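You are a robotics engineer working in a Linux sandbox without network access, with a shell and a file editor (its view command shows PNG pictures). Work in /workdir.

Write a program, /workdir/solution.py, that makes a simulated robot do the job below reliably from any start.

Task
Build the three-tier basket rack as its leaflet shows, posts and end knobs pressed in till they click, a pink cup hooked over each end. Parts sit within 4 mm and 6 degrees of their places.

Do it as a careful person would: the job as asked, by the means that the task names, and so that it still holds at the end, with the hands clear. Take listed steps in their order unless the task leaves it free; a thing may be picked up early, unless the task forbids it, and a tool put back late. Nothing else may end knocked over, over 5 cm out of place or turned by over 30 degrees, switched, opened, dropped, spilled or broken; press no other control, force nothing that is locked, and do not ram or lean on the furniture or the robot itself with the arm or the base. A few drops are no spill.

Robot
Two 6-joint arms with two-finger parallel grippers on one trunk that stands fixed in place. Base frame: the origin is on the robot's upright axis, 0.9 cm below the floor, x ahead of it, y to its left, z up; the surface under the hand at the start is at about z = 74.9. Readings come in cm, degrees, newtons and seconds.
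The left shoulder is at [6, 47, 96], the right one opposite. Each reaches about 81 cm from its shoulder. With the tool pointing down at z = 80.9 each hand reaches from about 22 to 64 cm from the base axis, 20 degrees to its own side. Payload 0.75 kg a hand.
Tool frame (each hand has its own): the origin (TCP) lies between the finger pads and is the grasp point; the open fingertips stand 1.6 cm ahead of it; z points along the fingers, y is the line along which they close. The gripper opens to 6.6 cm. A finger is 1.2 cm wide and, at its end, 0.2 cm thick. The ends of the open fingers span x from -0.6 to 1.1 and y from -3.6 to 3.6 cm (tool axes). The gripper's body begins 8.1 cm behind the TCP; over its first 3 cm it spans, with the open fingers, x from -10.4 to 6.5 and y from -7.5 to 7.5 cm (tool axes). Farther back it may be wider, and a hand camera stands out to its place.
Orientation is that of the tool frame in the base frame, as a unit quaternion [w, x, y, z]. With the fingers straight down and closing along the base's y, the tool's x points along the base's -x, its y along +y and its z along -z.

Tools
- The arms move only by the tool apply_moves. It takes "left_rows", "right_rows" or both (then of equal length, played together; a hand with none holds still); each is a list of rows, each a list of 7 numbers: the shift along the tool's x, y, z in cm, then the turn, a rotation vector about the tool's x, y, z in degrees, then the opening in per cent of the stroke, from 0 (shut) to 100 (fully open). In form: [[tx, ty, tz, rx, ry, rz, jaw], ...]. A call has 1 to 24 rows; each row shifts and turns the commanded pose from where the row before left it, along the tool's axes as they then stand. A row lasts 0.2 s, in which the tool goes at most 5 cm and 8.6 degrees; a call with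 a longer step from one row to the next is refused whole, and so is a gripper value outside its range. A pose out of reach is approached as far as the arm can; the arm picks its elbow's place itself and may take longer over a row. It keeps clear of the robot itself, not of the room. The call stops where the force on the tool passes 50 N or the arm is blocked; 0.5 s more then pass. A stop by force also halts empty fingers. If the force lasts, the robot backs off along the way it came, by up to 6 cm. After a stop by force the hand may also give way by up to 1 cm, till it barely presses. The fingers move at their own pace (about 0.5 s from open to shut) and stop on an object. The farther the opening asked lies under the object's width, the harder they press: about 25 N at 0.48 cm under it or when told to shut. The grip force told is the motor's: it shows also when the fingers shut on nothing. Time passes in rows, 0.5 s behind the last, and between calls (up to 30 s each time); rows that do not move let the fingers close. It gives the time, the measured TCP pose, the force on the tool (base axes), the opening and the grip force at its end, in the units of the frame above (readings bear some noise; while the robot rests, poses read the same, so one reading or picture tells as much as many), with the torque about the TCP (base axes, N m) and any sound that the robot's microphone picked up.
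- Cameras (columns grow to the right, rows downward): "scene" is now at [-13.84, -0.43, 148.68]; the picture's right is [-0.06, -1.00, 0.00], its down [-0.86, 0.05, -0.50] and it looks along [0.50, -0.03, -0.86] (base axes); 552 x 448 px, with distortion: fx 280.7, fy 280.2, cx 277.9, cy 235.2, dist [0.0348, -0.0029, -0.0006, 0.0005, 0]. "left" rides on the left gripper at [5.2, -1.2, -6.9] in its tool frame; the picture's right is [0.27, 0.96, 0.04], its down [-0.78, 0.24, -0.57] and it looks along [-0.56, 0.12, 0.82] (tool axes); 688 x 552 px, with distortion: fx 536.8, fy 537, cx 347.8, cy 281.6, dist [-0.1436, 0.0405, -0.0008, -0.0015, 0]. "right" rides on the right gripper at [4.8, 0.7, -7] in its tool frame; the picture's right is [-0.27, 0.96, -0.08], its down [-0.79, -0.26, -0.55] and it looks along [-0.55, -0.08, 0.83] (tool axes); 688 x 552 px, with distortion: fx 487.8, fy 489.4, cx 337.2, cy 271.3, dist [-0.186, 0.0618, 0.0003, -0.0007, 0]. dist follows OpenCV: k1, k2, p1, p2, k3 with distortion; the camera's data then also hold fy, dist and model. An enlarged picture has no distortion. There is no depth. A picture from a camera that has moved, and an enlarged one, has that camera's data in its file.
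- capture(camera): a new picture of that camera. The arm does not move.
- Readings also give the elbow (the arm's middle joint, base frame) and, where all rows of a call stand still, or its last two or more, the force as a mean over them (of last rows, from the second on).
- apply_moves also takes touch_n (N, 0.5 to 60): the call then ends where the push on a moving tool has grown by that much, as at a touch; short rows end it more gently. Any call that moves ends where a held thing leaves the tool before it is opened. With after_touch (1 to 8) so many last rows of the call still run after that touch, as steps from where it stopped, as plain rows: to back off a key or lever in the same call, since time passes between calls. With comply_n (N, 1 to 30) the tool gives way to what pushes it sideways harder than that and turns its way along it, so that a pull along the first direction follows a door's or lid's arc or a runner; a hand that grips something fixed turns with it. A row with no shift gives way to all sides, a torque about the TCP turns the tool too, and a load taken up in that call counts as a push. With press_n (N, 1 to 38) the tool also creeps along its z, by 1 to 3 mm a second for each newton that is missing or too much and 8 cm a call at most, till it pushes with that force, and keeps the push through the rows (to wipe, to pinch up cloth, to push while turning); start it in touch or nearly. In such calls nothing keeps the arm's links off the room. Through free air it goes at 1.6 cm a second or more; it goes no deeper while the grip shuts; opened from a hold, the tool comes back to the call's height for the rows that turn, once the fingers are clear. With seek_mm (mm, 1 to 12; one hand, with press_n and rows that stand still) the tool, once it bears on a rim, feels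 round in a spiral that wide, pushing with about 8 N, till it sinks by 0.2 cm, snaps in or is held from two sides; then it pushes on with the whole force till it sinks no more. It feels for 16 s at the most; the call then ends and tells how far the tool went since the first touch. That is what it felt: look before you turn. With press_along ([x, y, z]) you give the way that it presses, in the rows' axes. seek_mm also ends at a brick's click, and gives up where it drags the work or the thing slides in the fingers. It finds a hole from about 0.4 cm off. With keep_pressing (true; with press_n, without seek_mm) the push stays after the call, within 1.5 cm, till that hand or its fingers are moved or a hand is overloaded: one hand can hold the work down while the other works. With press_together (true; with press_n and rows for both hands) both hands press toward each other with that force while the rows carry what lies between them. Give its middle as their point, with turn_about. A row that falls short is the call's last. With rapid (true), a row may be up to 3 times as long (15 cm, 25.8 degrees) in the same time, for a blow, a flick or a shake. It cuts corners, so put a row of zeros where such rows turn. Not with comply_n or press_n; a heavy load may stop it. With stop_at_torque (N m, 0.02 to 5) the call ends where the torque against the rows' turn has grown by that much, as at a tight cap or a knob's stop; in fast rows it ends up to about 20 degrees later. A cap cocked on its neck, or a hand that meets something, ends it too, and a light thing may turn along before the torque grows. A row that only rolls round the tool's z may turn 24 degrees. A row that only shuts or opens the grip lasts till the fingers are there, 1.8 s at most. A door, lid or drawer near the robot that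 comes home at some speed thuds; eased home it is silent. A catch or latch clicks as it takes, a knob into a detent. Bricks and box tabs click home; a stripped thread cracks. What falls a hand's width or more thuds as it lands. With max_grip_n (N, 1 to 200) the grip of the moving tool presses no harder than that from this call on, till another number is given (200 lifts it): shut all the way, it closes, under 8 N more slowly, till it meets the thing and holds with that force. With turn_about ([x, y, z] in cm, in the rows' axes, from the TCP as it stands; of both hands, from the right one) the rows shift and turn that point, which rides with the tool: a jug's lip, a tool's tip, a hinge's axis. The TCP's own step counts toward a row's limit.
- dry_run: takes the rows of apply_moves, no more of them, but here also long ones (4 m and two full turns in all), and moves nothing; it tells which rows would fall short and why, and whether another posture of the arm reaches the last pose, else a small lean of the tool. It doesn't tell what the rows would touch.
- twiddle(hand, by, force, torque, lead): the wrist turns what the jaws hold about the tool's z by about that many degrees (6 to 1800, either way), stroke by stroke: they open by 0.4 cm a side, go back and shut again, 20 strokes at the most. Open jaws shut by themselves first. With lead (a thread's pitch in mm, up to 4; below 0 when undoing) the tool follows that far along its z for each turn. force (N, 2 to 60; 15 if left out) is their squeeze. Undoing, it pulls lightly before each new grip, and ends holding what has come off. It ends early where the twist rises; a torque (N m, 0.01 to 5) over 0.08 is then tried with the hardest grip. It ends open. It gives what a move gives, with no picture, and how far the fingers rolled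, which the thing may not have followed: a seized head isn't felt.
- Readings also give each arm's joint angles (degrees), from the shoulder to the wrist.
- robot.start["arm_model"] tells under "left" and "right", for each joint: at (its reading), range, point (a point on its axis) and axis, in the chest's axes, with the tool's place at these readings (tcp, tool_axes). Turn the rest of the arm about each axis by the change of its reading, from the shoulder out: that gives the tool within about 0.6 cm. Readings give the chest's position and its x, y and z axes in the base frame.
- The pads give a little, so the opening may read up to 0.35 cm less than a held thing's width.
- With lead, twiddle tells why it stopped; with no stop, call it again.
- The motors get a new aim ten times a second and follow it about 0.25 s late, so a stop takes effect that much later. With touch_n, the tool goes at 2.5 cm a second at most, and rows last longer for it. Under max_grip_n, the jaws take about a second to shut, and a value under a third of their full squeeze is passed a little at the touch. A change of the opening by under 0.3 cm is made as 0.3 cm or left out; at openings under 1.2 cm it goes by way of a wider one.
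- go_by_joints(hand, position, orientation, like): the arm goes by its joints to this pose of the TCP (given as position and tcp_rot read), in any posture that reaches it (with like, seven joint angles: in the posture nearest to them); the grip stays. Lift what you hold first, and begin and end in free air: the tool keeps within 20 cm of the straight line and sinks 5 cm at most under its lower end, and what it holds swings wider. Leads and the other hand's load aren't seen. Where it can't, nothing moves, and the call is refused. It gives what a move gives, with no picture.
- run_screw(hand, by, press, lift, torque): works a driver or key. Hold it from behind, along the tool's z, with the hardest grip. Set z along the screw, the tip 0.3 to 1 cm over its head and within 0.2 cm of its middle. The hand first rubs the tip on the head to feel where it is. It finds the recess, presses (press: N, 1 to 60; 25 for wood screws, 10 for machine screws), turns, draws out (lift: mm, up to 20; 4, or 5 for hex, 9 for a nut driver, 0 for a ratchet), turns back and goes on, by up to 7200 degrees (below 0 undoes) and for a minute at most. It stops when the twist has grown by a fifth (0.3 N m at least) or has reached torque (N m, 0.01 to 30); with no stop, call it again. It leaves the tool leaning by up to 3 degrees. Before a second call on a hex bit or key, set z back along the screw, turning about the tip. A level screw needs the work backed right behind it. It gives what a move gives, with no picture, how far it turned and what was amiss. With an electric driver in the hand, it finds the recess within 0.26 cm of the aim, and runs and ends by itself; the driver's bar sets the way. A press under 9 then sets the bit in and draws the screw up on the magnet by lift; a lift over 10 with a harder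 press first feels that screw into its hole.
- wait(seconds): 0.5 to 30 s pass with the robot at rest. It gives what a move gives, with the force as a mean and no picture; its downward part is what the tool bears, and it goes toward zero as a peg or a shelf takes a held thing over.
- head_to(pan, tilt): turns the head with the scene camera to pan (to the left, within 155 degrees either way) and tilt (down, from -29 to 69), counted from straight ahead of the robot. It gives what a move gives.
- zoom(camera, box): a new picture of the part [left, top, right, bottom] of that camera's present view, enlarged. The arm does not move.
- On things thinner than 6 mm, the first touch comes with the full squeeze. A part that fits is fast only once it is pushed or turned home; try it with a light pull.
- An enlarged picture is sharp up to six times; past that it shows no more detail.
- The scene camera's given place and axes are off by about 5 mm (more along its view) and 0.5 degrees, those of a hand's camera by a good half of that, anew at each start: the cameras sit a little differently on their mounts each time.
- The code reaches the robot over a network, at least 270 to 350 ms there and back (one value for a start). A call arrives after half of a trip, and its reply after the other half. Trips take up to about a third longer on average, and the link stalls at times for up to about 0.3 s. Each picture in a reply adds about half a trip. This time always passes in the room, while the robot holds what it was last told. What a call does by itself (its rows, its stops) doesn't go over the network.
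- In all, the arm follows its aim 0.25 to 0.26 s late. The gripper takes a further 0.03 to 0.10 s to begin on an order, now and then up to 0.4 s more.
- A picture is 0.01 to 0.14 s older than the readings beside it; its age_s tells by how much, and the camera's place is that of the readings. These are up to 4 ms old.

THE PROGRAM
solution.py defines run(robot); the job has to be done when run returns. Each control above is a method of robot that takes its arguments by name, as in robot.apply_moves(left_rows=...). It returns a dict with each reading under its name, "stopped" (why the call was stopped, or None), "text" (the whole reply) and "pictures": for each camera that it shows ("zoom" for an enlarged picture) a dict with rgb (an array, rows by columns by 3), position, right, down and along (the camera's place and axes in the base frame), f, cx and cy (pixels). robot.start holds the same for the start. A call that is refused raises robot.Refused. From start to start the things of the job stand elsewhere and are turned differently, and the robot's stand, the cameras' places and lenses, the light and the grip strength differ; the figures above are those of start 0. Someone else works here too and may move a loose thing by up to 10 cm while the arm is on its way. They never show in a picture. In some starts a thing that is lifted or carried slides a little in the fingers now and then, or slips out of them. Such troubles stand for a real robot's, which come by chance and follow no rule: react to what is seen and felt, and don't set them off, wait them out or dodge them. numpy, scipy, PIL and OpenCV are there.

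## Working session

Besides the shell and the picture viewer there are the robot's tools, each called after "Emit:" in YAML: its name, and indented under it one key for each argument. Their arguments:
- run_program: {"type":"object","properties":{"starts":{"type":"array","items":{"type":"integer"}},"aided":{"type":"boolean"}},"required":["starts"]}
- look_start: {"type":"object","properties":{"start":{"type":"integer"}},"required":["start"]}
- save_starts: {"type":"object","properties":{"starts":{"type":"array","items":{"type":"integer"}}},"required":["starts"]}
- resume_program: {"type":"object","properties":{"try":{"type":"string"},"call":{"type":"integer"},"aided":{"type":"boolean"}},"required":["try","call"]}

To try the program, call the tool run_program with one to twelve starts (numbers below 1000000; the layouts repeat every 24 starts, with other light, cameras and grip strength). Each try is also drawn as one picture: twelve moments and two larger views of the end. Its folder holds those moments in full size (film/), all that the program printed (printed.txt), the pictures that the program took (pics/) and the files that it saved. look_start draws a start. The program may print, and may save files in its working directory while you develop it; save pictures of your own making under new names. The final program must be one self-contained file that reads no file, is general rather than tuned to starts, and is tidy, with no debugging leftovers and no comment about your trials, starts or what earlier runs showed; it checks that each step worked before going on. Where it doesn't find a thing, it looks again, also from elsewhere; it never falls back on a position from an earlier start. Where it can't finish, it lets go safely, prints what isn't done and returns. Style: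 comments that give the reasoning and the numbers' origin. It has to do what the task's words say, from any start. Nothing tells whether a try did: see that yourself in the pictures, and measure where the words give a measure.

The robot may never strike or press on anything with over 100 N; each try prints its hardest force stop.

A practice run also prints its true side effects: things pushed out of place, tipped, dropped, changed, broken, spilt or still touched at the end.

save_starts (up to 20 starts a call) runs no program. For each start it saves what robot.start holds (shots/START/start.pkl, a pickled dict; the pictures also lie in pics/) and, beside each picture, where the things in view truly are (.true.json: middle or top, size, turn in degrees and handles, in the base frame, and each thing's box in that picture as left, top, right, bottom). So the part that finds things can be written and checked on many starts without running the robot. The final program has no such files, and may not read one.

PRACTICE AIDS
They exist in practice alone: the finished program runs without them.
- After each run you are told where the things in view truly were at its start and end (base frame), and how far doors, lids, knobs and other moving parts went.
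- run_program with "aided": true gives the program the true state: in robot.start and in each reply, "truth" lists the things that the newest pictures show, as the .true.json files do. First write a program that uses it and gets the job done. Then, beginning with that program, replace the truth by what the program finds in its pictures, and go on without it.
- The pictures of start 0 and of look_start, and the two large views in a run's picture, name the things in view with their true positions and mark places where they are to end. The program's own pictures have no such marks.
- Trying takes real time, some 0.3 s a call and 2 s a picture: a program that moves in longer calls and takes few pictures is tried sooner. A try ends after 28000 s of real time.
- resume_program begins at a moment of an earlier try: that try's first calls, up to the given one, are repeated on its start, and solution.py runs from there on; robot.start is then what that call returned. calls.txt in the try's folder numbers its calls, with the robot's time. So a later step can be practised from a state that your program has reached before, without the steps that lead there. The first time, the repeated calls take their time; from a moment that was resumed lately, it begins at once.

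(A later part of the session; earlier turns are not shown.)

```bash
cd /workdir && cat src/50_bench.py
```

```text
# ----------------------------------------------------------------------------
# The bench: what stands on it, and how the arms get about without touching it.
# ----------------------------------------------------------------------------

KIT = {"purple": 1, "green": 1, "blue": 1, "cup": 2, "divider": 4, "long post": 4, "short post": 4, "knob": 4}
MAT = 1.0  # the thickness of the mat that the kit is laid out on
# The robot's own platform, as the hand cameras show it.
PLATFORM = Convex(corners((-20, 17.4), (-70, 70), (60, 83.3)))


class Bench:
    def __init__(self, link):
        self.link = link
        self.arms = [Arm(link, side) for side in ("left", "right")]
        self.things, self.fences, self.holders = [], [], []
        self.scale, self.table = 1.0, SURFACE - MAT
        self.head = self.mat = self.mat_edge = self.table_edge = None
        self.size_flaw, self.calibration = Flaws([0.04]), []
        self.last_seen = dict.fromkeys(KIT, np.array([45, 0, SURFACE]))
        self.misgivings = []  # poses of the tools at which something went wrong
        self.suspects = []  # places where something may have been taken for a part
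        self.dice = np.random.default_rng(0)

    def loose(self, *kinds):
        return [t for t in self.things if t.parent is None and not t.fitted and t.shape.kind in (kinds or KIT)]

    def ground(self, x, y):
        """The height at which a thing would rest: on the table, the mat or a basket's floor."""
        on_mat = self.mat is None or self.mat.distance(np.array([x, y, self.table + MAT / 2])) < 0
        floors = [t.world[2, 3] - Basket.DEPTH * self.scale for t in self.things if isinstance(t.shape, Basket)
                  and (abs(put(inv(t.world), [x, y, t.world[2, 3]]))[:2] < t.shape.sockets[0, :2]).all()]
        return max(floors + [self.table + MAT * on_mat])

    def within_work(self, point):
        """Parts lie on the mat, before it or close beside it; what lies farther out belongs to other work."""
        x, y, _ = put(inv(self.mat_edge), point)
        ends = put(inv(self.mat_edge), self.mat.points)[:, 1]
        return x < 40 and ends.min() - 14 < y < ends.max() + 11

    def credible(self, thing):
        """Behind the fences, white paper and labels can pass for posts and knobs."""
        fenced = any(fence.distance(thing.middle + 12 * Z) < 0 for fence in self.fences)
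        suspect = any(norm(thing.middle - spot) < 3 for spot in self.suspects)
        return self.within_work(thing.middle) and not suspect and not (fenced and thing.shape.tint is None)

    # --- getting to know the robot and the place

    def prepare(self):
        for arm in self.arms:
            self.find_camera(arm)
        self.head = Head(self.link)
        self.find_baskets()
        # Till the small parts are known, the arms stay above the tallest of them.
        self.holders = [Convex(corners((20, 75), (-55, 45), (self.table, self.table + 10)))]
        self.fence_in()
        self.calibrate(list(self.things), 7)
        self.table = self.things[0].T[2, 3] - self.things[0].shape.height - MAT
        picture = self.head.survey()
        self.find_mat(picture)
        self.find_table_edge()
        self.take_stock(picture)
        self.fence_in()
        self.look_closer()

    def find_camera(self, arm):
        """Parks the arm, and on the way finds how its camera really sits, from the fingers' outlines."""
        arm.resync()
        pictures = [arm.picture()]
        for aims in np.array_split(arm.sweep([arm.aim, arm.home]), 3):
            arm.play(aims, STROKE)
            pictures.append(arm.picture())
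        arm.tool.expect(arm.tool.T)
        locate([Sight(picture, arm.tool) for picture in pictures], 0.8)
        arm.camera.expect(arm.camera.T)

    def find_baskets(self):
        """Finds the baskets, and from the first one's size in the picture that of the kit, roughly."""
        picture = self.head.overview()
        for kind in Basket.COLOURS:
            for factor in (1.0, 0.95, 1.05):
                shape = Basket(kind, self.scale * factor)
                basket, _ = next(self.head.search(picture, shape, lambda: self.things, CELLS, self.ground), (None, 0))
                if basket:
                    break
            else:
                raise Setback(f"the {kind} basket is nowhere to be seen")
            eye = self.head.view.T[:3, 3]
            # The first basket stands well within the mat, so it tells the cameras what is level.
            lean = 2.0 if self.things else 0.03
            basket.expect(pose(basket.T[:3, 3]) @ spun(heading(basket.T[:3, 0])), [4, 4, 4, lean, lean, 3])
            sights = [Sight(self.head.zoom([basket]), basket)]
            locate(sights, 2.0)
            if not self.things:
                factor = (eye[2] - SURFACE) / (eye[2] - basket.T[2, 3] + basket.shape.height)
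                self.scale = basket.shape.scale * factor
                basket.shape, basket.T[:3, 3] = Basket(kind, self.scale), eye + factor * (basket.T[:3, 3] - eye)
                refine(sights)
            print(kind, basket.T[:3, 3], round(support(sights), 2), self.scale)  # DEV
            self.things.append(basket)

    def calibrate(self, baskets, views):
        """Fits the errors of both arms and of the scene camera to views of the baskets."""
        head = self.head.view
        # The task gives the scene camera's error as about 5 mm, more along its view, and 0.5 degrees.
        head.expect(head.T, [0.5, 0.5, 0.8, 0.5, 0.5, 0.5])
        for basket in baskets:
            sights = [Sight(self.head.zoom([basket]), basket)]
            refine(sights)
            self.keep_for_calibration(sights)
        for arm in self.arms:
            poses = self.viewpoints(arm, [basket.T[:3, 3] for basket in baskets], (20, 36), 60)
            lacking = views
            for _ in range(min(2 * views, len(poses))):
                # Next comes the pose that the arm is least sure of.
                effects = [arm.flaw_effects(T) / PLAY[:, None] for T in poses]
                self.travel(arm, poses.pop(np.argmax([np.trace(H @ arm.flaws.cov @ H.T) for H in effects])), STROKE)
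                picture, effects = arm.picture(), arm.flaw_effects(arm.reading())
                arm.tool.expect(arm.tool.T, effects @ arm.flaws.cov @ effects.T + np.diag(PLAY ** 2))
                sights = [s for s in (Sight(picture, basket, [arm.tool]) for basket in baskets) if s.draw() > 60]
                locate(sights, 2.5)
                print(arm.side, 'cal', gap(arm.tool.prior, arm.tool.T), [round(s.support, 2) for s in sights], round(self.scale, 4))  # DEV
                sights = [sight for sight in sights if sight.support > 0.7]
                if sum(sight.count for sight in sights) > 150:
                    self.keep_for_calibration(sights, arm)
                    lacking -= 1
                arm.refresh()
                if not lacking:
                    break
            if lacking > views / 3:
                raise Setback(f"the {arm.side} hand's camera does not make out the baskets")
        head.expect(head.T)
        # The baskets will move; the kept pictures go on showing copies that stay.
        for basket in baskets:
            twin = copy.copy(basket)
            for sight in self.calibration:
                sight.thing = twin if sight.thing is basket else sight.thing
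            basket.expect(basket.T)
        self.park()

    def keep_for_calibration(self, sights, arm=None):
        """Hangs a picture on the errors that are sought, and fits all such pictures anew.

        Pictures cannot tell a larger kit from nearer cameras, but the arms' known
        steps can: so the kit's size enters as a stretch of all the cameras' places.
        """
        picture, centre = sights[0].picture, np.array([45, 0, SURFACE])
        W = picture.world
        stretch = np.r_[(W[:3, 3] - centre) @ W[:3, :3], 0, 0, 0][:, None]
        if arm is None:
            picture.parent = Flawed(pose(), self.size_flaw, stretch, self.head.view)
        else:
            tool = Frame(pose(), PLAY, Flawed(arm.reading(), arm.flaws, arm.flaw_effects(arm.reading())))
            picture.parent = Flawed(arm.camera.T, self.size_flaw, stretch, tool)
            tool.T = inv(tool.parent.T) @ W @ inv(picture.parent.T)
        self.calibration += sights
        adjust(self.calibration, 1.5, rounds=2)
        factor = 1 / (1 + self.size_flaw.values[0])
        self.scale *= factor
        self.size_flaw.values[:] = 0
        for sight in self.calibration:
            sight.points = sight.points * factor
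        for thing in dict.fromkeys([sight.thing for sight in self.calibration] + self.things):
            thing.shape = shape_of(thing.shape.kind, self.scale)
            thing.T[:3, 3] = centre + factor * (thing.T[:3, 3] - centre)
        for each in self.arms:
            each.refresh()

    def find_verge(self, pictures, x, length):
        """The straight edge near x where the table meets something dark: the mat beyond it, or the drop before it."""
        facing = 0 if x > 28 else 180
        verge = Thing(Verge(length), pose([x, 0, self.table]) @ spun(facing), [8, 0.01, 0.01, 0.01, 0.01, 8])
        sights = self.sights(pictures, [verge])
        for sight in sights:
            sight.slide(8, [verge.T @ spun(yaw) for yaw in np.arange(-9, 9.1, 0.4)])
        adjust(sights, 200.0)
        refine(sights)
        print('verge', verge.T[:3, 3], heading(verge.T[:3, 0]), [(round(s.support, 2), s.count) for s in sights])  # DEV
        return verge.T @ spun(facing) if support(sights) > 0.5 else None

    def find_mat(self, picture):
        self.mat_edge = self.find_verge([picture], 39, 56)
        if self.mat_edge is None:
            raise Setback("the mat's front edge is not to be seen")
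        # Its ends lie where the step from bright to dark gives out.
        ys = np.arange(-60, 60, 0.25)
        before, behind = (picture.colours(picture.pixels(put(self.mat_edge, corners([x], ys, [0])))).mean(1)
                          for x in (-0.7, 0.4))
        dark = ys[ndimage.median_filter(behind < 0.65 * before, 9) & (before > 0.6 * self.head.grey.mean())]
        run = max(np.split(dark, np.flatnonzero(np.diff(dark) > 9) + 1), key=len)
        print('mat ends', run[0], run[-1])  # DEV
        self.mat = Convex(put(self.mat_edge, corners((0, 36), (run[0], run[-1]), (-1, MAT))))

    def find_table_edge(self):
        """The platform hides the table's front edge from the scene camera, so the hands look for it."""
        for arm in self.arms:
            self.travel(arm, pose([25, 12 * arm.sign, 98], turn(-90 * arm.sign * Z) @ DOWN), STROKE)
            picture = arm.picture()
            uv = picture.pixels(corners(range(23, 33), range(-20, 21), [self.table]))
            arm.grey = np.median(picture.colours(uv[picture.shows(uv) & (uv[:, 1] < 0.3 * picture.size[1])]), axis=0)
            if self.table_edge is None:
                self.table_edge = self.find_verge([picture], 19, 36)
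        if self.table_edge is None:
            # The table reaches at least as far as the scene camera sees it over the platform.
            brink = self.head.view.pixels(PLATFORM.points.max(0) * [1, 0, 1])
            self.table_edge = pose(self.head.view.at_height(brink, self.table)[0])

    def fence_in(self):
        """Fences keep the arms off all that is not of the kit: the leaflet, and whatever stands around."""
        z = self.table
        outlines = [put(t.world, t.shape.points) for t in self.things if t.shape.tint is not None or t.sunk]
        leftmost = max(outlines[:3], key=lambda points: points[:, 1].mean())
        low, high = np.vstack(outlines).min(0), np.vstack(outlines).max(0)
        back, middle = leftmost[:, 0].max() + 0.5, leftmost[:, 1].mean()
        self.fences = [Convex(corners(*ranges)) for ranges in (
            ((0, 130), (-90, 90), (z - 30, z)), ((back, 130), (middle - 30, 90), (z, z + 30)),
            ((high[0] + 4, 130), (-90, 90), (z, z + 26)), ((44, 130), (high[1] + 13, 99), (z, z + 26)),
            ((25, 130), (-99, min(low[1] - 9, -49)), (z, z + 26)), ((0, 130), (-99, min(low[1] - 14, -60)), (z, 150)))]
        self.fences += [PLATFORM] + [self.mat] * (self.mat is not None)

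    # --- looking

    def screens(self, picture):
        """All that may hide a thing in the picture; first asked for before the arms move on."""
        if picture.robot is None:
            deck = np.c_[PLATFORM.points[:, :2], np.maximum(PLATFORM.points[:, 2], self.table + 5)]
            picture.robot = [Thing(Shape("platform", 1.0, [deck], []), pose())]
            for arm in self.arms:
                limbs = [arm.tool] if arm.camera in picture.chain() else [arm.tool, arm.body, arm.forearm()]
                picture.robot += [Thing(limb.shape, limb.world) for limb in limbs]
        return self.things + picture.robot

    def sights(self, pictures, things):
        out = [Sight(picture, thing, self.screens(picture)) for picture in pictures for thing in things]
        return [sight for sight in out if sight.draw() >= 10]

    def look_from(self, arm, T):
        self.travel(arm, T, STROKE)
        picture = arm.picture()
        self.screens(picture)
        return picture.detached()

    def viewpoints(self, arm, targets, distances, count):
        """Poses, drawn at random and well clear of things, from which the hand's camera sees a target."""
        view = unit([0.5, 0, 1.2] - arm.camera.T[:3, 3])
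        poses = []
        for _ in range(60 * count):
            tip, lean, spin = self.dice.uniform([0, 0, -180], [360, 45, 180])
            R = turn(toward(tip) * lean) @ turn(Z * spin) @ DOWN
            target = targets[self.dice.integers(len(targets))]
            T = pose(target - R @ (arm.camera.T[:3, 3] + view * self.dice.uniform(*distances)), R)
            if (R @ view)[2] < -0.55 and arm.strain(T) < 0.6 and self.clearance(arm, T, STROKE, far=4) >= 4:
                poses.append(T)
                if len(poses) == count:
                    break
        return poses

    def take_stock(self, picture, kinds=tuple(KIT)):
        """Checks the loose things against a picture, and searches it for those that are missing."""
        known = functools.partial(self.screens, picture)
        for thing in self.loose(*kinds):
            whole, T = Sight(picture, thing).draw(border=-1000), thing.T
            for sight in self.sights([picture], [thing]):
                if len(sight.points) > 0.6 * whole:
                    loosen(thing, 0.5)
                    refine([sight])
                    stain = self.head.stain(picture, thing.shape.kind, shaded=True)
                    if self.head.merit(sight, stain) < 0.72 * fair_merit(thing):
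                        self.lose(thing)
                    thing.expect(thing.T if norm(gap(T, thing.T)[:3]) > 0.3 else T)
        # What is plain to see is taken first, so that it is known when a hand goes to look at the rest.
        doubtful, cells = {}, [cell for cell in CELLS if self.within_work([*cell, self.table])]
        for kind in filter(self.missing, kinds):
            offers = self.head.search(picture, shape_of(kind, self.scale), known, cells, self.ground)
            offers = (offer for offer in offers if self.credible(offer[0]))
            for thing, worth in offers:
                if worth < 0.65 or not thing.sunk and (thing.shape.tint is None or thing.T[2, 2] < 0.9):
                    doubtful[kind] = itertools.chain([(thing, worth)], offers)
                    break
                self.admit(thing)
                if not self.missing(kind):
                    break
        if picture.parent is self.head.view:
            self.map_holders(picture)
        for kind, offers in doubtful.items():
            for thing, _ in itertools.islice(offers, self.missing(kind) + 2):
                if self.study(thing, picture):
                    self.admit(thing)
                if not self.missing(kind):
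                    break

    def missing(self, kind):
        return KIT[kind] - sum(thing.shape.kind == kind for thing in self.things)

    def admit(self, thing):
        # A divider is the same either way up.
        thing.expect(thing.T @ pose(R=turn(180 * X * (isinstance(thing.shape, Divider) and thing.T[2, 2] < 0))))
        self.things.append(thing)
        self.last_seen[thing.shape.kind] = thing.middle

    def lose(self, thing):
        print('   lost', thing.shape.kind, thing.middle)  # DEV
        self.things.remove(thing)
        self.last_seen[thing.shape.kind] = thing.middle

    def study(self, thing, first):
        """Looks at a doubtful thing from two more sides; tells whether it is there, and finds how it lies."""
        middle, shape, eyes = thing.middle, thing.shape, [first.world[:3, 3]]
        # Parts that are still missing may stand anywhere, as tall as a long post.
        options = [(arm, T) for arm in self.arms for T in self.viewpoints(arm, [middle], (20, 28), 20)
                   if T[2, 3] > self.table + 16]
        pieces = [piece for other in self.things if other is not thing for piece in other.pieces]
        pictures = [first]

        def novelty(option):
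            eye = (option[1] @ option[0].camera.T)[:3, 3]
            points = put(thing.T, shape.cloud[::5])
            seen = 1 - hidden(pieces, eye, points + unit(eye - points), 0.3).mean()
            return seen ** 2 * min(angle(eye - middle, other - middle) for other in eyes)

        for _ in range(2 if options else 0):
            arm, T = max(options, key=novelty)
            options = [option for option in options if option[0] is arm]
            pictures.append(self.look_from(arm, T))
            eyes.append(pictures[-1].T[:3, 3])
        sights = [Sight(picture, thing, self.screens(picture)) for picture in pictures]
        # One outline tells neither which end is which, nor whether the thing lies on another.
        turns = [thing.T[:3, :3]] + [thing.T[:3, :3] @ turn(180 * X)] * (isinstance(shape, Pegged) and not thing.sunk)
        if shape.kind == "knob" and not thing.sunk:
            turns += [np.eye(3)] + [T[:3, :3] for T in stances(shape)[1][1][::2]]
        best = (0.0, thing.T)
        for nearer in (0, 1.8, -1.2, 3.6):
            for R in turns:
                thing.expect(pose(middle + nearer * unit(eyes[0] - middle) - R @ shape.middle, R))
                loosen(thing, 0.7)
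                locate(sights, 1.5, tries=2)
                best = max(best, (support(sights), thing.T), key=lambda fit: fit[0])
            if best[0] > 0.75:
                break
        thing.expect(best[1])
        print('studied', thing.middle, round(angle(thing.T[:3, 2], Z)), round(heading(thing.T[:3, 2])), round(best[0], 2), nearer, len(pictures))  # DEV
        return best[0] > 0.66 and len(pictures) > 1

    def look_around(self):
        """Takes stock with the scene camera, and searches with the hands' cameras for what that does not show."""
        self.park()
        self.take_stock(self.head.survey())
        self.look_closer()
        self.suspects = []

    def look_closer(self):
        spots = list(corners((29, 45, 60), (-36, -18, 0, 16, 32), [self.table + MAT]))
        spots += [np.array([*self.last_seen[kind][:2], self.table + MAT]) for kind in filter(self.missing, KIT)]
        while spots and any(map(self.missing, KIT)):
            kinds = list(filter(self.missing, KIT))
            spot = spots.pop(np.argmin(norm(spots - self.last_seen[kinds[0]], axis=1)))
            arm = self.arms[int(spot[1] < 0)]
            poses = self.viewpoints(arm, [spot], (30, 44), 25)
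            if poses:
                steepest = max(poses, key=lambda T: unit((T @ arm.camera.T)[:3, 3] - spot)[2])
                self.take_stock(self.look_from(arm, steepest), kinds)

    def map_holders(self, picture):
        """A holder stands where wood is seen both at the height of its top and, unless hidden, at its foot."""
        wood = self.head.stain(picture, "wood")
        xs, ys = np.arange(30, 66, 0.2), np.arange(-50, 42, 0.2)
        top, foot = (corners(xs, ys, [self.table + MAT + z]) for z in (1.6 * self.scale, 0.3))
        covered = ndimage.binary_dilation(wood | silhouette(picture, self.things), iterations=2)
        seen = [ndimage.map_coordinates(mask, picture.pixels(points).T[::-1], order=0).reshape(len(xs), -1)
                for mask, points in ((wood, top), (covered, foot))]
        mask = ndimage.binary_closing(ndimage.binary_opening(seen[0] & seen[1]), np.ones((3, 3)), iterations=5)
        self.holders = [Patch(top.reshape(len(xs), -1, 3), mask)] if mask.any() else []

    # --- getting about

    def room(self, balls, ignore=(), far=3.0):
        """The least distance of balls (x, y, z, radius) from all things, up to far."""
        groups = [(balls, self.fences + self.holders)]
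        for thing in self.things:
            if thing not in ignore:
                near = balls[norm(balls[:, :3] - thing.middle, axis=1) - balls[:, 3] < thing.shape.radius + far]
                groups += [(near, thing.bulk)] if len(near) else []
        for near, pieces in groups:
            for piece in pieces:
                nearer = near[norm(near[:, :3] - piece.centre, axis=1) - near[:, 3] < piece.radius + far]
                if len(nearer):
                    far = min(far, (piece.distance(nearer[:, :3]) - nearer[:, 3]).min())
                    if far < -1:
                        return far
        return far

    def clearance(self, arm, T, width, ignore=(), far=3.0, loaded=False):
        """The room around the arm at tool pose T, with what it holds if loaded."""
        balls = arm.balls(T, width)
        if loaded and arm.held:
            balls = np.vstack([balls, np.pad(put(T @ arm.held.T, arm.held.shape.cloud), ((0, 0), (0, 1)))])
        return self.room(balls, [arm.held, *ignore], far)

    def route(self, arm, goal, width):
        """Aims that lead to the goal 4 cm clear of things, but for where the way begins and ends."""
        room_at = functools.partial(self.clearance, arm, width=width, far=4, loaded=True)
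        ends = [(T, room_at(T)) for T in (arm.tool.T, goal)]
        least = min(0.1, ends[0][1] - 0.4)

        def climb(reading, level):
            """Readings straight up to a level, drawn toward the shoulder as far as that needs, with a halt there."""
            out, rise = [], level - reading[2, 3]
            for height in np.linspace(0, rise, int(rise / 3.9) + 2)[1:]:
                q = np.clip(arm.joints(raised(reading, height)), JOINT_LOW, JOINT_HIGH)
                fold = max(0, 46 - q[2])
                out.append(arm.links(q + [0, -fold / 2, fold, 0, -fold / 2, 0])[0])
            return out + out[-1:]

        def needed(T):
            return min([3.9] + [room - np.clip(room / 2, 0.2, 0.7) + 0.4 * max(0, norm((T - end)[:2, 3]) - 2)
                                for end, room in ends])

        last, best = arm.reading_for(goal), (-2.5, None, None)
        for level in [0] + [max(arm.aim[2, 3], last[2, 3]) + more for more in (0, 4, 8, 12, 17, 23, 30)]:
            stops = climb(arm.aim, level) + climb(last, level)[::-1] if level else []
            aims, rooms, spare = arm.sweep([arm.aim, *stops, last]), [ends[0][1]], 0.0
            for T in arm.trail(aims):
                rooms.append(room_at(T))
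                spare = min(spare, rooms[-1] - needed(T)) if rooms[-1] > least else -np.inf
                if spare <= best[0]:
                    break
            else:
                best = (spare, aims, rooms)
            if spare >= 0:
                break
        spare, aims, rooms = best
        if spare < -0.6: print('   tight route', round(spare, 2), [round(r, 2) for _, r in ends])  # DEV
        if aims is None:
            raise Setback(f"there is no clear way for the {arm.side} arm")
        # Within 2 cm of things the arm goes at a third of its pace.
        return [aim for k, (a, b) in enumerate(zip([arm.aim] + aims, aims))
                for aim in (between(a, b, 1.4) if min(rooms[k:k + 2]) < 2 else [b])]

    def travel(self, arm, goal, opening=None):
        """One arm works at a time; the other waits at home."""
        if goal is not arm.home:
            self.park(but=arm)
        arm.resync()
        arm.play(self.route(arm, goal, max(arm.width, opening or 0)), opening)

    def park(self, but=None):
        for arm in self.arms:
            if arm is not but and not arm.at_home:
                self.travel(arm, arm.home)

    def best_pose(self, arm, poses, width, ignore=(), bound=np.inf, lift=5.0, taking=None):
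        """The cheapest of the tool's poses, by the arm's ease and the room around it, and its cost."""
        costs = []
        for T in poses:
            cost = arm.strain(T) if T[2, 3] - 9 * T[2, 2] > self.table + 4 else np.inf
            if cost < bound:
                q = arm.joints(T)
                cost = max(cost, arm.strain(raised(T, lift))) + (q[3] / 160) ** 2 + (q[5] / 400) ** 2
                cost += sum(0.5 for bad in self.misgivings if abs((T - bad)[:3] * [1, 1, 1, 0.12]).max() < 0.4)
            costs.append(cost)
        best = (bound, None)
        for k in np.argsort(costs):
            if costs[k] >= best[0]:
                break
            room = self.clearance(arm, poses[k], width, ignore, far=1.0)
            if taking and room > 0.05:
                # On their way in the fingertips may pass close over a holder, but must not catch on it.
                room = min(room, 2 * self.clearance(arm, poses[k], taking.shape.girth, [taking], far=0.5))
            if room < 0.05:
                continue
            # The robot keeps its hand 7 mm off the platform, going by its uncorrected readings.
            balls = arm.balls(raised(arm.reading_for(poses[k]), -1), width)
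            room = min(room, (PLATFORM.distance(balls[:, :3]) - balls[:, 3]).min() - 0.7)
            cost = costs[k] + (1 - room) ** 4
            if room > 0.05 and cost < best[0]:
                # Beyond the fingers the hand's shape is known less well, and it sways more.
                body = self.room(arm.balls(poses[k], width)[len(arm.finger_cloud):], [arm.held, *ignore], 2.5)
                cost += (1 - body / 2.5) ** 2
                best = min(best, (cost, poses[k]), key=lambda pair: pair[0])
        return best
```

```bash
cd /workdir && cat src/30_vision.py
```

```text
# ----------------------------------------------------------------------------
# Vision. Everything is measured the same way: a shape's edges are drawn into
# the pictures, and the poses are shifted till they lie on the edges seen there.
# ----------------------------------------------------------------------------

# Neighbouring samples of one edge err together, so each is trusted to 2 pixels
# only, although an edge is found to about a quarter of a pixel.
EDGE_SIGMA = 2.0


class Frame:
    """An uncertain pose within a parent frame (None: the world)."""

    effects = np.eye(6)

    def __init__(self, T, spread=None, parent=None):
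        self.parent = parent
        self.expect(T, spread)

    def expect(self, T, spread=None):
        """spread: six standard deviations or a covariance, in own axes; None fixes the pose."""
        self.T, self.prior = T.copy(), T.copy()
        self.cov = self.info = None
        if spread is not None:
            spread = np.asarray(spread, float)
            self.cov = np.diag(spread ** 2) if spread.ndim == 1 else spread
            self.info = np.linalg.inv(self.cov)

    @property
    def world(self):
        return self.T if self.parent is None else self.parent.world @ self.T

    def chain(self):
        return [self] + (self.parent.chain() if self.parent else [])

    @property
    def unknown(self):
        return self

    def lack(self):
        return gap(self.T, self.prior)

    def move(self, step):
        self.T = self.T @ nudge(step)


class Flaws:
    """Small unknown errors that several frames share."""

    def __init__(self, spread):
        self.values, self.cov = np.zeros(len(spread)), np.diag(np.square(spread))
        self.info = np.linalg.inv(self.cov)

    def lack(self):
        return -self.values

    def move(self, step):
        self.values = self.values + step


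class Flawed(Frame):
    """A frame that flaws move off its reading; effects (6 rows) tells how."""

    def __init__(self, reading, flaws, effects, parent=None):
        self.reading, self.flaws, self.effects, self.parent = reading, flaws, effects, parent

    @property
    def T(self):
        return self.reading @ nudge(self.effects @ self.flaws.values)

    @property
    def unknown(self):
        return self.flaws


class Thing(Frame):
    """A frame with a shape."""

    def __init__(self, shape, T, spread=None, parent=None):
        super().__init__(T, spread, parent)
        self.shape = shape
        self.sunk = False  # it stands in its wooden holder, which hides its foot
        self.fitted = False  # it has become a part of the rack
        self.clicked = False
        self.origin = None  # the seat that it was taken from

    @property
    def pieces(self):
        return placed(self.shape.pieces, tuple(self.world.flat))

    @property
    def bulk(self):
        """What the hands keep off. They come and go from above, so they must not get under a tier."""
        return placed(self.shape.columns if self.fitted else self.shape.pieces, tuple(self.world.flat))

    @property
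    def middle(self):
        return put(self.world, self.shape.middle)


class Picture(Frame):
    """A picture; as a frame it is its camera (x right, y down, z along the view)."""

    def __init__(self, data, camera=None, grey=None):
        axes = squared(np.array([data["right"], data["down"], data["along"]]).T)
        super().__init__(pose() if camera else pose(data["position"], axes), parent=camera)
        raw = data["rgb"].astype(np.float32)
        self.rgb = cv2.GaussianBlur(raw, (0, 0), 0.7)
        self.size = np.array(raw.shape[1::-1])
        self.f = np.array([data["f"], data.get("fy", data["f"])])
        self.c = np.array([data["cx"], data["cy"]])
        self.dist = np.array(data.get("dist", np.zeros(5)), float)
        self.grain = max(0.5, 1.5 * float(np.median(abs(raw - self.rgb))))
        self.grey = grey  # the bare table's colour in this camera
        self.robot = None  # the robot's parts, where they were when it was taken
        self.stains, self._slopes = {}, {}

    def detached(self):
        """Takes the picture off its camera, so that it keeps its pose when the arm moves on."""
        T, self.parent = self.world, None
        self.expect(T)
        return self

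    def hsv(self):
        """Hue, strength and light, with the table's grey as white, which undoes the colour cast."""
        return cv2.split(cv2.cvtColor(self.rgb / np.float32(self.grey), cv2.COLOR_RGB2HSV))

    def project(self, local):
        """Pixels of points in the camera's axes, by OpenCV's lens model."""
        x = local[..., :2] / np.maximum(local[..., 2:], 0.3)
        u, v = x[..., :1], x[..., 1:]
        r2 = np.minimum(u * u + v * v, 1.6)
        k1, k2, p1, p2, _ = self.dist
        skew = np.concatenate([2 * p1 * u * v + p2 * (r2 + 2 * u * u), p1 * (r2 + 2 * v * v) + 2 * p2 * u * v], -1)
        return (x * (1 + k1 * r2 + k2 * r2 * r2) + skew) * self.f + self.c

    def pixels(self, points):
        return self.project(put(inv(self.world), points))

    def rays(self, uv):
        K = np.array([[self.f[0], 0, self.c[0]], [0, self.f[1], self.c[1]], [0, 0, 1]])
        x = cv2.undistortPoints(np.array(uv, float).reshape(-1, 1, 2), K, self.dist).reshape(-1, 2)
        return unit(np.c_[x, np.ones(len(x))]) @ self.world[:3, :3].T

    def at_height(self, uv, z):
        rays, eye = self.rays(uv), self.world[:3, 3]
        return eye + rays * (z - eye[2]) / rays[:, 2:]

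    def shows(self, uv, border=4):
        return ((uv > border) & (uv < self.size - 1 - border)).all(axis=-1)

    def colours(self, uv):
        uv = np.asarray(uv, np.float32)
        grid = uv.reshape(len(uv), -1, 2)
        return cv2.remap(self.rgb, grid, None, cv2.INTER_LINEAR,
                         borderMode=cv2.BORDER_REPLICATE).reshape(*uv.shape[:-1], 3)

    def per_cm(self, point):
        return self.f[0] / max(put(inv(self.world), point)[2], 5.0)

    def slopes(self, tint):
        """Edge directions at half size, all clear edges counting alike.

        With a tint they point to where that colour fades. Without, either side
        may be the brighter one, so the angle is doubled.
        """
        key = None if tint is None else tuple(tint)
        if key not in self._slopes:
            image = cv2.GaussianBlur(self.rgb if tint is None else self.rgb @ tint, (0, 0), 1.1)
            gx, gy = (cv2.Sobel(image, cv2.CV_32F, *d) / 8 for d in ((1, 0), (0, 1)))
            floor = 0.5 + 0.4 * self.grain
            if tint is None:
                field = np.dstack([(gx * gx - gy * gy).sum(2), 2 * (gx * gy).sum(2)])
                field /= ((gx * gx + gy * gy).sum(2) + 3 * floor ** 2)[..., None]
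            else:
                field = -np.dstack([gx, gy]) / (np.hypot(gx, gy) + floor)[..., None]
            self._slopes[key] = np.ascontiguousarray(cv2.GaussianBlur(field, (0, 0), 0.8)[::2, ::2])
        return self._slopes[key]


class Sight:
    """The edges of one thing as one picture should show them."""

    def __init__(self, picture, thing, screens=()):
        self.picture, self.thing = picture, thing
        self.screens = [other for other in screens if other is not thing]
        self.support, self.count = 0.0, 0

    @property
    def tolerance(self):
        """The miss in pixels that still counts as a match; the shapes are good to about 0.4 mm."""
        return float(np.clip(0.04 * self.picture.per_cm(self.thing.middle), 1.3, 2.0))

    def draw(self, T=None, border=4):
        picture = self.picture
        T = self.thing.world if T is None else T
        eye = picture.world[:3, 3]
        points, along, outward = self.thing.shape.edges(put(inv(T), eye))
        M = inv(picture.world) @ T
        uv = picture.project(put(M, points))
        keep = picture.shows(uv, border) & (put(M, points)[:, 2] > 4)
        if self.thing.sunk:
            keep &= ~self.thing.shape.buried(points)
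        ray = unit(put(T, self.thing.shape.middle) - eye)
        pieces = [piece for other in self.screens
                  if norm(np.cross(ray, other.middle - eye)) < other.shape.radius + 1.5 * self.thing.shape.radius
                  for piece in other.pieces]
        # The line of sight ends 3 mm short, so that a thing is not hidden by what it merely touches.
        world = put(T, points[keep])
        keep[keep] = ~hidden(pieces, eye, world + 0.3 * unit(eye - world), 0.06)
        self.points, self.uv = points[keep], uv[keep]
        tangent = unit(picture.project(put(M, self.points + 0.01 * along[keep])) - self.uv)
        self.normal = np.c_[tangent[:, 1], -tangent[:, 0]]
        out = picture.project(put(M, self.points + 0.01 * outward[keep])) - self.uv
        self.normal[(out * self.normal).sum(1) < 0] *= -1
        return len(self.points)

    def scores(self, reach, field):
        """How well the drawn edges match at each shift (in steps of 2 pixels) up to reach.

        field holds the picture's slopes and, as a third layer or not at all, where it has the thing's colour.
        """
        r = int(reach / 2) + 1
        cells, inner = (np.round((self.uv - k * self.normal) / 2).astype(int) for k in (0, 2))
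        low, high = cells.min(0) - 2, cells.max(0) + 3
        n = self.normal
        if self.thing.shape.tint is None:
            n = np.c_[n[:, 0] ** 2 - n[:, 1] ** 2, 2 * n[:, 0] * n[:, 1]]
        template = np.zeros((*(high - low)[::-1], field.shape[2]), np.float32)
        np.add.at(template[..., :2], tuple((cells - low).T[::-1]), n)
        np.add.at(template[..., 2:], tuple((inner - low).T[::-1]), 0.6)
        window = cv2.warpAffine(field, np.c_[np.eye(2), r - low], tuple(int(v) for v in high - low + 2 * r),
                                flags=cv2.INTER_NEAREST)
        _, score, _, at = cv2.minMaxLoc(cv2.matchTemplate(window, template, cv2.TM_CCORR))
        return score / (len(cells) + 10), 2.0 * (np.array(at) - r)

    def slide(self, reach_cm, poses=(None,)):
        """Finds the thing roughly: the best of the poses, slid about in the picture."""
        reach = reach_cm * self.picture.per_cm(self.thing.middle)
        best = (0.0, None, None)
        for T in poses:
            if self.draw(T, border=-reach / 2) < 12:
                continue
            score, shift = self.scores(reach, self.picture.slopes(self.thing.shape.tint))
            if score > best[0]:
                best = (score, T, shift)
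        score, T, shift = best
        if shift is None:
            self.points = self.points[:0]
        else:
            self.draw(T, border=-reach / 2)
            self.found, self.weight = self.uv + shift, np.ones(len(self.uv))
        return score, T

    def snap(self, reach):
        """Finds each edge sample's edge within reach pixels along its normal."""
        if not self.draw():
            return
        steps = np.arange(-reach - 1, reach + 1.01, 0.5)
        line = self.uv[:, None] + steps[None, :, None] * self.normal[:, None]
        side = 1.5 * self.normal[:, None, ::-1] * [1, -1]
        colours = sum(self.picture.colours(line + k * side) for k in (-1, 0, 1)) / 3
        fall = colours[:, :-2] - colours[:, 2:]
        tint = self.thing.shape.tint
        fall = norm(fall, axis=2) / 1.4 if tint is None else fall @ tint
        before, here, after, steps = fall[:, :-2], fall[:, 1:-1], fall[:, 2:], steps[2:-2]
        least = 0.6 + 0.6 * self.picture.grain
        peaks = np.where((here >= before) & (here > after) & (here > least), here, 0.0)
        # The root keeps a strong edge nearby from outbidding the thing's own, weaker one.
        pick = np.arange(len(peaks)), (np.sqrt(peaks) * np.exp(-0.5 * (steps / reach) ** 2)).argmax(1)
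        bend = np.minimum(before[pick] - 2 * here[pick] + after[pick], -1e-6)
        offset = steps[pick[1]] + 0.25 * np.clip((before[pick] - after[pick]) / bend, -1, 1)
        self.found = self.uv + offset[:, None] * self.normal
        self.weight = np.minimum(peaks[pick] / (3 * least), 1.0)

    def misses(self):
        """Each sample's miss in pixels, its place in the world and the miss's gradient there."""
        world = put(self.thing.world, self.points)
        uv = self.picture.pixels(world[None] + np.vstack([np.zeros(3), 0.01 * np.eye(3)])[:, None])
        miss = ((uv - self.found) * self.normal).sum(2)
        return miss[0], world, (miss[1:] - miss[0]).T / 0.01


def unknowns(sights):
    found = dict.fromkeys(frame.unknown for s in sights for frame in s.thing.chain() + s.picture.chain())
    return [unknown for unknown in found if unknown.info is not None]


def adjust(sights, tolerance, rounds=3):
    """Robust Gauss-Newton steps on all that is uncertain behind the sights."""
    slots, size = {}, 0
    for unknown in unknowns(sights):
        slots[unknown] = slice(size, size + len(unknown.info))
        size += len(unknown.info)
    for _ in range(rounds if size else 0):
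        A, b = np.zeros((size, size)), np.zeros(size)
        for unknown, slot in slots.items():
            A[slot, slot] = unknown.info
            b[slot] = unknown.info @ unknown.lack()
        for sight in sights:
            if not len(sight.points):
                continue
            miss, world, slope = sight.misses()
            J = np.zeros((len(miss), size))
            for sign, chain in ((1, sight.thing.chain()), (-1, sight.picture.chain())):
                for frame in chain:
                    if frame.unknown in slots:
                        W = frame.world
                        moment = np.radians(np.cross(world - W[:3, 3], slope))
                        own = np.c_[slope @ W[:3, :3], moment @ W[:3, :3]]
                        J[:, slots[frame.unknown]] += sign * own @ frame.effects
            weight = sight.weight / (1 + (miss / tolerance) ** 2) ** 2 / EDGE_SIGMA ** 2
            A += J.T @ (J * weight[:, None])
            b -= J.T @ (miss * weight)
        cov = np.linalg.inv(A)
        step = cov @ b
        for unknown, slot in slots.items():
            unknown.move(step[slot])
            unknown.cov = cov[slot, slot]


def refine(sights, reaches=(7, 4, 2.5, 2.5)):
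    """Fits the sights' frames, and notes the share of each sight's edges that was found."""
    for reach in reaches:
        for sight in sights:
            sight.snap(reach)
        adjust(sights, 0.6 * reach)
    for sight in sights:
        sight.count = len(sight.points)
        if sight.count:
            # Without a tint any edge counts, and grain alone makes faint ones: these count less.
            worth = sight.weight if sight.thing.shape.tint is None else np.minimum(2 * sight.weight, 1)
            sight.support = float(np.mean(worth * (abs(sight.misses()[0]) < sight.tolerance)))


def support(sights):
    return sum(s.support * s.count for s in sights) / (sum(s.count for s in sights) + 5)


def locate(sights, reach_cm, tries=10, enough=0.88):
    """Fits from several first guesses, drawn from the frames' spreads, and keeps the best.

    One fit alone can settle a little way along a wall, where most edges still match.
    """
    frames = unknowns(sights)
    first = [frame.T.copy() for frame in frames]
    expected = sum(sight.draw() for sight in sights)
    fullest = sorted(sights, key=lambda sight: len(sight.points))[-1:]
    dice = np.random.default_rng(1)
    best = (-np.inf, first)
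    for attempt in range(tries):
        for frame, T in zip(frames, first):
            scatter = np.linalg.cholesky(np.linalg.inv(frame.info)) @ dice.normal(size=6)
            frame.T = T @ nudge(scatter * (attempt > 2))
        if attempt:
            # A sight that shows little may slide to the wrong place, so every other guess does without those.
            leading = sights if attempt % 2 else fullest
            for sight in leading:
                sight.slide(reach_cm)
            adjust(leading, 200.0)
        refine(sights, (12, 8, 5, 3) if attempt else (6, 4, 3))
        share = support(sights) * min(1, sum(sight.count for sight in sights) / (0.8 * expected + 1))
        strain = sum(gap(f.prior, f.T) @ f.info @ gap(f.prior, f.T) for f in frames)
        if share - 0.002 * strain > best[0]:
            best = (share - 0.002 * strain, [frame.T.copy() for frame in frames])
        if best[0] > enough:
            break
    for frame, T in zip(frames, best[1]):
        frame.T = T
    refine(sights, (3, 2.5))
```

```bash
cd /workdir && sed -n 1,90p src/45_finding.py; cat exp/core.py; cat exp/devlog.py
```

```text
# ----------------------------------------------------------------------------
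# The scene camera, and finding parts in its pictures.
# ----------------------------------------------------------------------------

SURFACE = 74.9  # the height of the work as the task gives it; the true one is measured
# Ranges of hue, with their limits midway between the kit's colours.
HUES = {"wood": (10, 70), "green": (120, 186), "blue": (188, 227), "purple": (228, 280), "cup": (320, 368)}
# The place of work is searched in cells of 8 cm, within which the perspective changes too little to matter.
CELLS = list(itertools.product(range(23, 84, 8), range(-52, 46, 8)))


def shape_of(kind, scale):
    if kind in Basket.COLOURS:
        return Basket(kind, scale)
    return {"divider": Divider, "cup": Cup}[kind](scale) if kind in ("divider", "cup") else Pegged(kind, scale)


def resting(shape, R):
    """The pose in which a shape, turned by R, rests on z = 0 with its middle over the origin."""
    return pose([*-(R @ shape.middle)[:2], -(shape.points @ R[2]).min()], R)


def stances(shape):
    """The ways in which a part may rest: (in its holder or not, poses), the usual ones first."""
    def all_round(leans, step, period=360):
        return [resting(shape, turn(Z * yaw) @ turn(lean)) for lean in leans for yaw in np.arange(0, period, step)]

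    if isinstance(shape, Basket):
        return [(False, all_round([0 * X], 5, 180))]
    if isinstance(shape, Cup):
        return [(False, all_round([0 * X], 9)), (False, all_round([-90 * Y, 81 * Y, 90 * X, -90 * X, 180 * X], 10))]
    # The holders keep dividers 5.5 mm and pegs 2 mm above the mat.
    if isinstance(shape, Divider):
        return [(True, [raised(T, 0.55) for T in all_round([0 * X], 3, 180)]),
                (False, all_round([90 * X], 4, 180) + all_round([45 * X], 4))]
    standing = (True, [raised(resting(shape, np.eye(3)), 0.2)])
    if shape.kind == "knob":
        return [standing, (False, all_round([180 * X], 360) + all_round([65 * X, 100 * X, 145 * X], 24))]
    return [standing, (False, all_round([92 * X], 8)),
            (False, all_round([15 * X], 30) + all_round([32 * X], 15) + all_round([72 * X, 108 * X], 8))]


def loosen(thing, slack):
    """Lets fits shift a resting thing by about slack, and lift or tip it as far as such a thing may be."""
    lean = 1.0 if thing.sunk else 30 / thing.shape.radius
    R = np.kron(np.eye(2), thing.world[:3, :3])
    spread = np.array([slack, slack, 0.15 if thing.sunk else 0.5, lean, lean, 60 * slack / thing.shape.radius])
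    thing.expect(thing.T, R.T @ np.diag(spread ** 2) @ R)


def silhouette(picture, things):
    mask = np.zeros(picture.size[::-1], np.uint8)
    for thing in things:
        for piece in thing.pieces:
            cv2.fillConvexPoly(mask, cv2.convexHull(picture.pixels(piece.points).round().astype(np.int32)), 1)
    return mask > 0


def share_in(mask, uv):
    return ndimage.map_coordinates(mask, uv.T[::-1], order=0).mean()


def fair_merit(thing):
    """Grey and white are everywhere, so out of their holders such parts have to show nearly their whole outline."""
    return 0.55 if thing.shape.tint is not None else 0.68 if thing.sunk else 0.78


def guesses(probe, poses, stain, cells, ground):
    """Rough poses of the probe's thing in the cells, the likeliest first."""
    picture, shape = probe.picture, probe.thing.shape
    field = np.dstack([picture.slopes(shape.tint), np.float32(stain[::2, ::2])])
    busy = stain[::2, ::2] & ((norm(field[..., :2], axis=2) > 0.4) | (shape.tint is not None))
    out = []
    for x, y in cells:
        spot = np.array([x, y, ground(x, y)])
        per_cm = picture.per_cm(spot)
        centre = picture.pixels(spot + put(poses[0], shape.middle)) / 2
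        (left, top), (right, bottom) = np.maximum([centre - 2.4 * per_cm, centre + 2.4 * per_cm], 0).astype(int)
        if busy[top:bottom, left:right].sum() < 0.012 * (shape.radius * per_cm) ** 2 or per_cm > 50:
            continue
        for T in poses:
            if probe.draw(pose(spot) @ T, border=-60) > 12:
                score, shift = probe.scores(4.5 * per_cm, field)
                middle, at = put(T, shape.middle), spot
                for _ in range(2):
                    at = picture.at_height(picture.pixels(spot + middle) + shift, ground(*at[:2]) + middle[2])[0]
                out.append((score, pose(at - middle) @ T))
    return [T for _, T in sorted(out, key=lambda guess: -guess[0])]


import glob,pickle,json,sys,time
exec(compile(''.join(open(f).read() for f in sorted(glob.glob('/workdir/src/*.py'))),'SRC','exec'))
from mont import mont
np.set_printoptions(precision=2,suppress=True,linewidth=170,legacy="1.25")
def R_of(q): return Rotation.from_quat([q[1],q[2],q[3],q[0]]).as_matrix()
def overlay(sights,crop=False,k=1):
    pic=sights[0].picture; im=np.clip(pic.rgb*1.3,0,255).astype(np.uint8); o=np.zeros(2)
    if crop:
        uv=np.vstack([s.uv for s in sights]); c=(uv.min(0)+uv.max(0))/2; w=np.ptp(uv,axis=0).max()/2+15; k=crop/(2*w); o=c-w
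        im=cv2.warpAffine(im,np.c_[k*np.eye(2),-k*o],(crop,crop),flags=cv2.INTER_CUBIC)
    for s in sights:
        if not len(s.points): continue
        m=s.misses()[0]; uv=pic.pixels(put(s.thing.world,s.points))
        for p,r,w in zip((uv-o)*k,m,s.weight): cv2.circle(im,tuple(np.round(p*16).astype(int)),16,(0,255,0) if abs(r)<1.3 and w>0 else (255,0,0),-1,cv2.LINE_AA,4)
    return im
def fit_params(make,g,sights,reaches,sig=.3,fixed=()):
    """joint fit of shape params and frames. make(g,sight)->shape"""
    keys=[k for k in g if k not in fixed]; g0=dict(g); g=dict(g)
    for reach in reaches:
        frames=[]
        for s in sights:
            s.thing.shape=make(g,s); s.snap(reach)
            frames+=[f for f in dict.fromkeys(s.thing.chain()+s.picture.chain()) if f.info is not None and f not in frames]
        n=len(keys); slots={f:slice(n+6*i,n+6*i+6) for i,f in enumerate(frames)}
        A=np.zeros((n+6*len(frames),)*2);b=np.zeros(len(A)); A[:n,:n]=np.eye(n)/sig**2; b[:n]=[(g0[k]-g[k])/sig**2 for k in keys]
        for f,sl in slots.items(): A[sl,sl]=f.info; b[sl]=f.info@gap(f.T,f.prior)
        data=[]
        for s in sights:
            if not len(s.points): continue
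            miss,world,slope=s.misses(); J=np.zeros((len(miss),len(b))); W=s.thing.world; eye=put(inv(W),s.picture.world[:3,3])
            P0,T0,N0=s.thing.shape.edges(eye); i0=norm(s.points[:,None]-P0,axis=2).argmin(1)
            for i,k in enumerate(keys):
                P,T,N=make({**g,k:g[k]+.02},s).edges(eye); j=(norm(s.points[:,None]-P,axis=2)+norm(N0[i0][:,None]-N,axis=2)).argmin(1)
                d=P[j]-s.points; d-=T[j]*(d*T[j]).sum(1)[:,None]
                J[:,i]=np.clip(((d@W[:3,:3].T)*slope).sum(1)/.02,-1.5*norm(slope,axis=1),1.5*norm(slope,axis=1))
            for sign,chain in((1,s.thing.chain()),(-1,s.picture.chain())):
                for f in chain:
                    if f in slots:
                        W=f.world; J[:,slots[f]]+=sign*np.c_[slope@W[:3,:3],np.radians(np.cross(world-W[:3,3],slope))@W[:3,:3]]
            data.append((J,miss,s.weight))
        J,miss,w0=[np.concatenate(x) for x in zip(*data)]; st=np.zeros(len(b))
        for _ in range(3):
            w=w0/(1+((miss+J@st)/(.6*reach))**2)**2; st=np.linalg.solve(A+J.T@(J*w[:,None]),b-J.T@(miss*w))
        for i,k in enumerate(keys): g[k]+=st[i]
        for f,sl in slots.items(): f.T=f.T@nudge(st[sl])
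    for s in sights: s.thing.shape=make(g,s)
    print({k:round(float(v),3) for k,v in g.items()},'med',np.median(abs(miss+J@st)).round(2))
    return g
def load(run):
    out=[];f=open(run+'/rec.pkl','rb')
    while True:
        try: out.append(pickle.load(f))
        except Exception: return out
def data(r):
    p=dict(list(r['pictures'].values())[0] if 'pictures' in r else r); p['rgb']=cv2.imdecode(p['rgb'],1); return p
def full(r):
    r=dict(r)
    if r.get('pictures'): r['pictures']={k:data(p) for k,p in r['pictures'].items()}
    return r
def last(k=1): return sorted(glob.glob('/workdir/runs/*'))[-k]
import io
class _U(pickle.Unpickler):
    def persistent_load(s,p): return globals().get(p[1]) if p[0]=='g' else None
def rundir(r): return sorted(glob.glob('/workdir/runs/%s*'%r),key=lambda p:-len(p))[-1]
def ck(run,n=None):
    """the last checkpoint at or before call n"""
    f=open(rundir(run)+'/ck.pkl','rb'); best=None
    while True:
        try: k,b=pickle.load(f)
        except EOFError: break
        if n is None or k<=n: best=(k,b)
    print('checkpoint',best[0]); return renew(_U(io.BytesIO(best[1])).load())
def replies(run,ns):
    f=open(rundir(run)+'/rec.pkl','rb'); out={}
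    for n in range(max(ns)+1):
        x=pickle.load(f)
        if n in ns: out[n]=full(x[2])
    return [out[n] for n in ns]
def at(b,run,ns):
    """pictures of calls ns, with the builder's arms set to the last readings before the last of them"""
    f=open(rundir(run)+'/rec.pkl','rb'); out=[]; B=b.bench
    for n in range(max(ns)+1):
        x=pickle.load(f)[2]
        if 'left_position' in x: b.link.state=x
        if n in ns and x.get('pictures'):
            k,p=list(full(x)['pictures'].items())[0]
            a={'left':B.arms[0],'right':B.arms[1]}.get(k)
            out.append(Picture(p,a.camera,a.grey) if a else Picture(p,B.head.view,B.head.grey))
    for a in B.arms: a.refresh()
    return out

def renew(b):
    B=b.bench
    for t in B.things: t.shape=shape_of(t.shape.kind,B.scale)
    for a in B.arms: a.body.shape.pieces=tuple(a.body.shape.pieces); a.refresh()
    B.__dict__.setdefault('suspects',[]); return b


# ---- dev only: record all calls, checkpoints
import pickle as _pk, traceback as _tb, time as _tm, io as _io, os as _os
class _Rec:
    def __init__(s,robot):
        s._r=robot; s.start=robot.start; s.Refused=robot.Refused; s.f=open('rec.pkl','wb'); s.n=0; s.dump('start',{},robot.start)
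    def dump(s,name,kw,r):
        d=dict(r)
        if d.get('pictures'):
            d['pictures']={k:{**p,'rgb':cv2.imencode('.png',p['rgb'],[cv2.IMWRITE_PNG_COMPRESSION,1])[1]} for k,p in d['pictures'].items()}
        _pk.dump((name,kw,d),s.f); s.f.flush()
    def __getattr__(s,name):
        def f(**kw):
            s.n+=1
            try: r=getattr(s._r,name)(**kw)
            except s.Refused as e:
                s.dump(name,kw,{'refused':str(e)}); print('   REFUSED',name,str(e)[:200]); raise
            if r.get('heard') and r['heard']!='snap': print('   HEARD',r['heard'])
            s.dump(name,kw,r); return r
        return f
class _P(_pk.Pickler):
    def persistent_id(s,o):
        if isinstance(o,type) and globals().get(o.__name__) is o: return ('g',o.__name__)
        if o is REC: return ('g','REC')
        if o is PLATFORM: return ('g','PLATFORM')
        if isinstance(o,np.ndarray) and o.size>1e5 and o.dtype!=np.float64: return ('none',)
class _U(_pk.Unpickler):
    def persistent_load(s,p): return globals()[p[1]] if p[0]=='g' else None
def _ck(b):
    with open('ck.pkl','ab') as f:
        buf=_io.BytesIO(); _P(buf).dump(b); _pk.dump((REC.n,buf.getvalue()),f)
def _hook(name):
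    old=getattr(Builder,name)
    def new(self,*a,**k):
        _ck(self); return old(self,*a,**k)
    setattr(Builder,name,new)
_run=run; _print=print
def print(*a,**k): _print('%4d'%REC.n,*a,**k,flush=True)
def run(robot):
    global REC
    np.set_printoptions(precision=2,suppress=True,linewidth=200,legacy='1.25')
    REC=_Rec(robot); t0=_tm.time()
    import sys
    out=sys.stdout; sys.stdout=open('log.txt','w')
    for name in ('fit','make_room','set_base','recover'): _hook(name)
    try:
        if '_STATE' in globals():
            import base64,zlib
            b=_U(_io.BytesIO(zlib.decompress(base64.b64decode(_STATE)))).load()
            B=b.bench
            for t in B.things: t.shape=shape_of(t.shape.kind,B.scale)
            for a in B.arms: a.body.shape.pieces=tuple(a.body.shape.pieces); a.refresh()
            B.__dict__.setdefault('suspects',[])
            try: globals().get('resumed',Builder.assemble)(b); print('resumed run done')
            except Setback as e: print('Given up',e)
        else: _run(REC)
    except Exception: _tb.print_exc(file=sys.stdout); _print('CRASH',file=out)
    finally:
        try: REC.zoom(camera='scene',box=[196,160,356,300])
        except Exception: pass
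        print('real',round(_tm.time()-t0),'cpu',round(_tm.process_time()))
        sys.stdout.close(); sys.stdout=out; _print(open('log.txt').read()[-120:])
```

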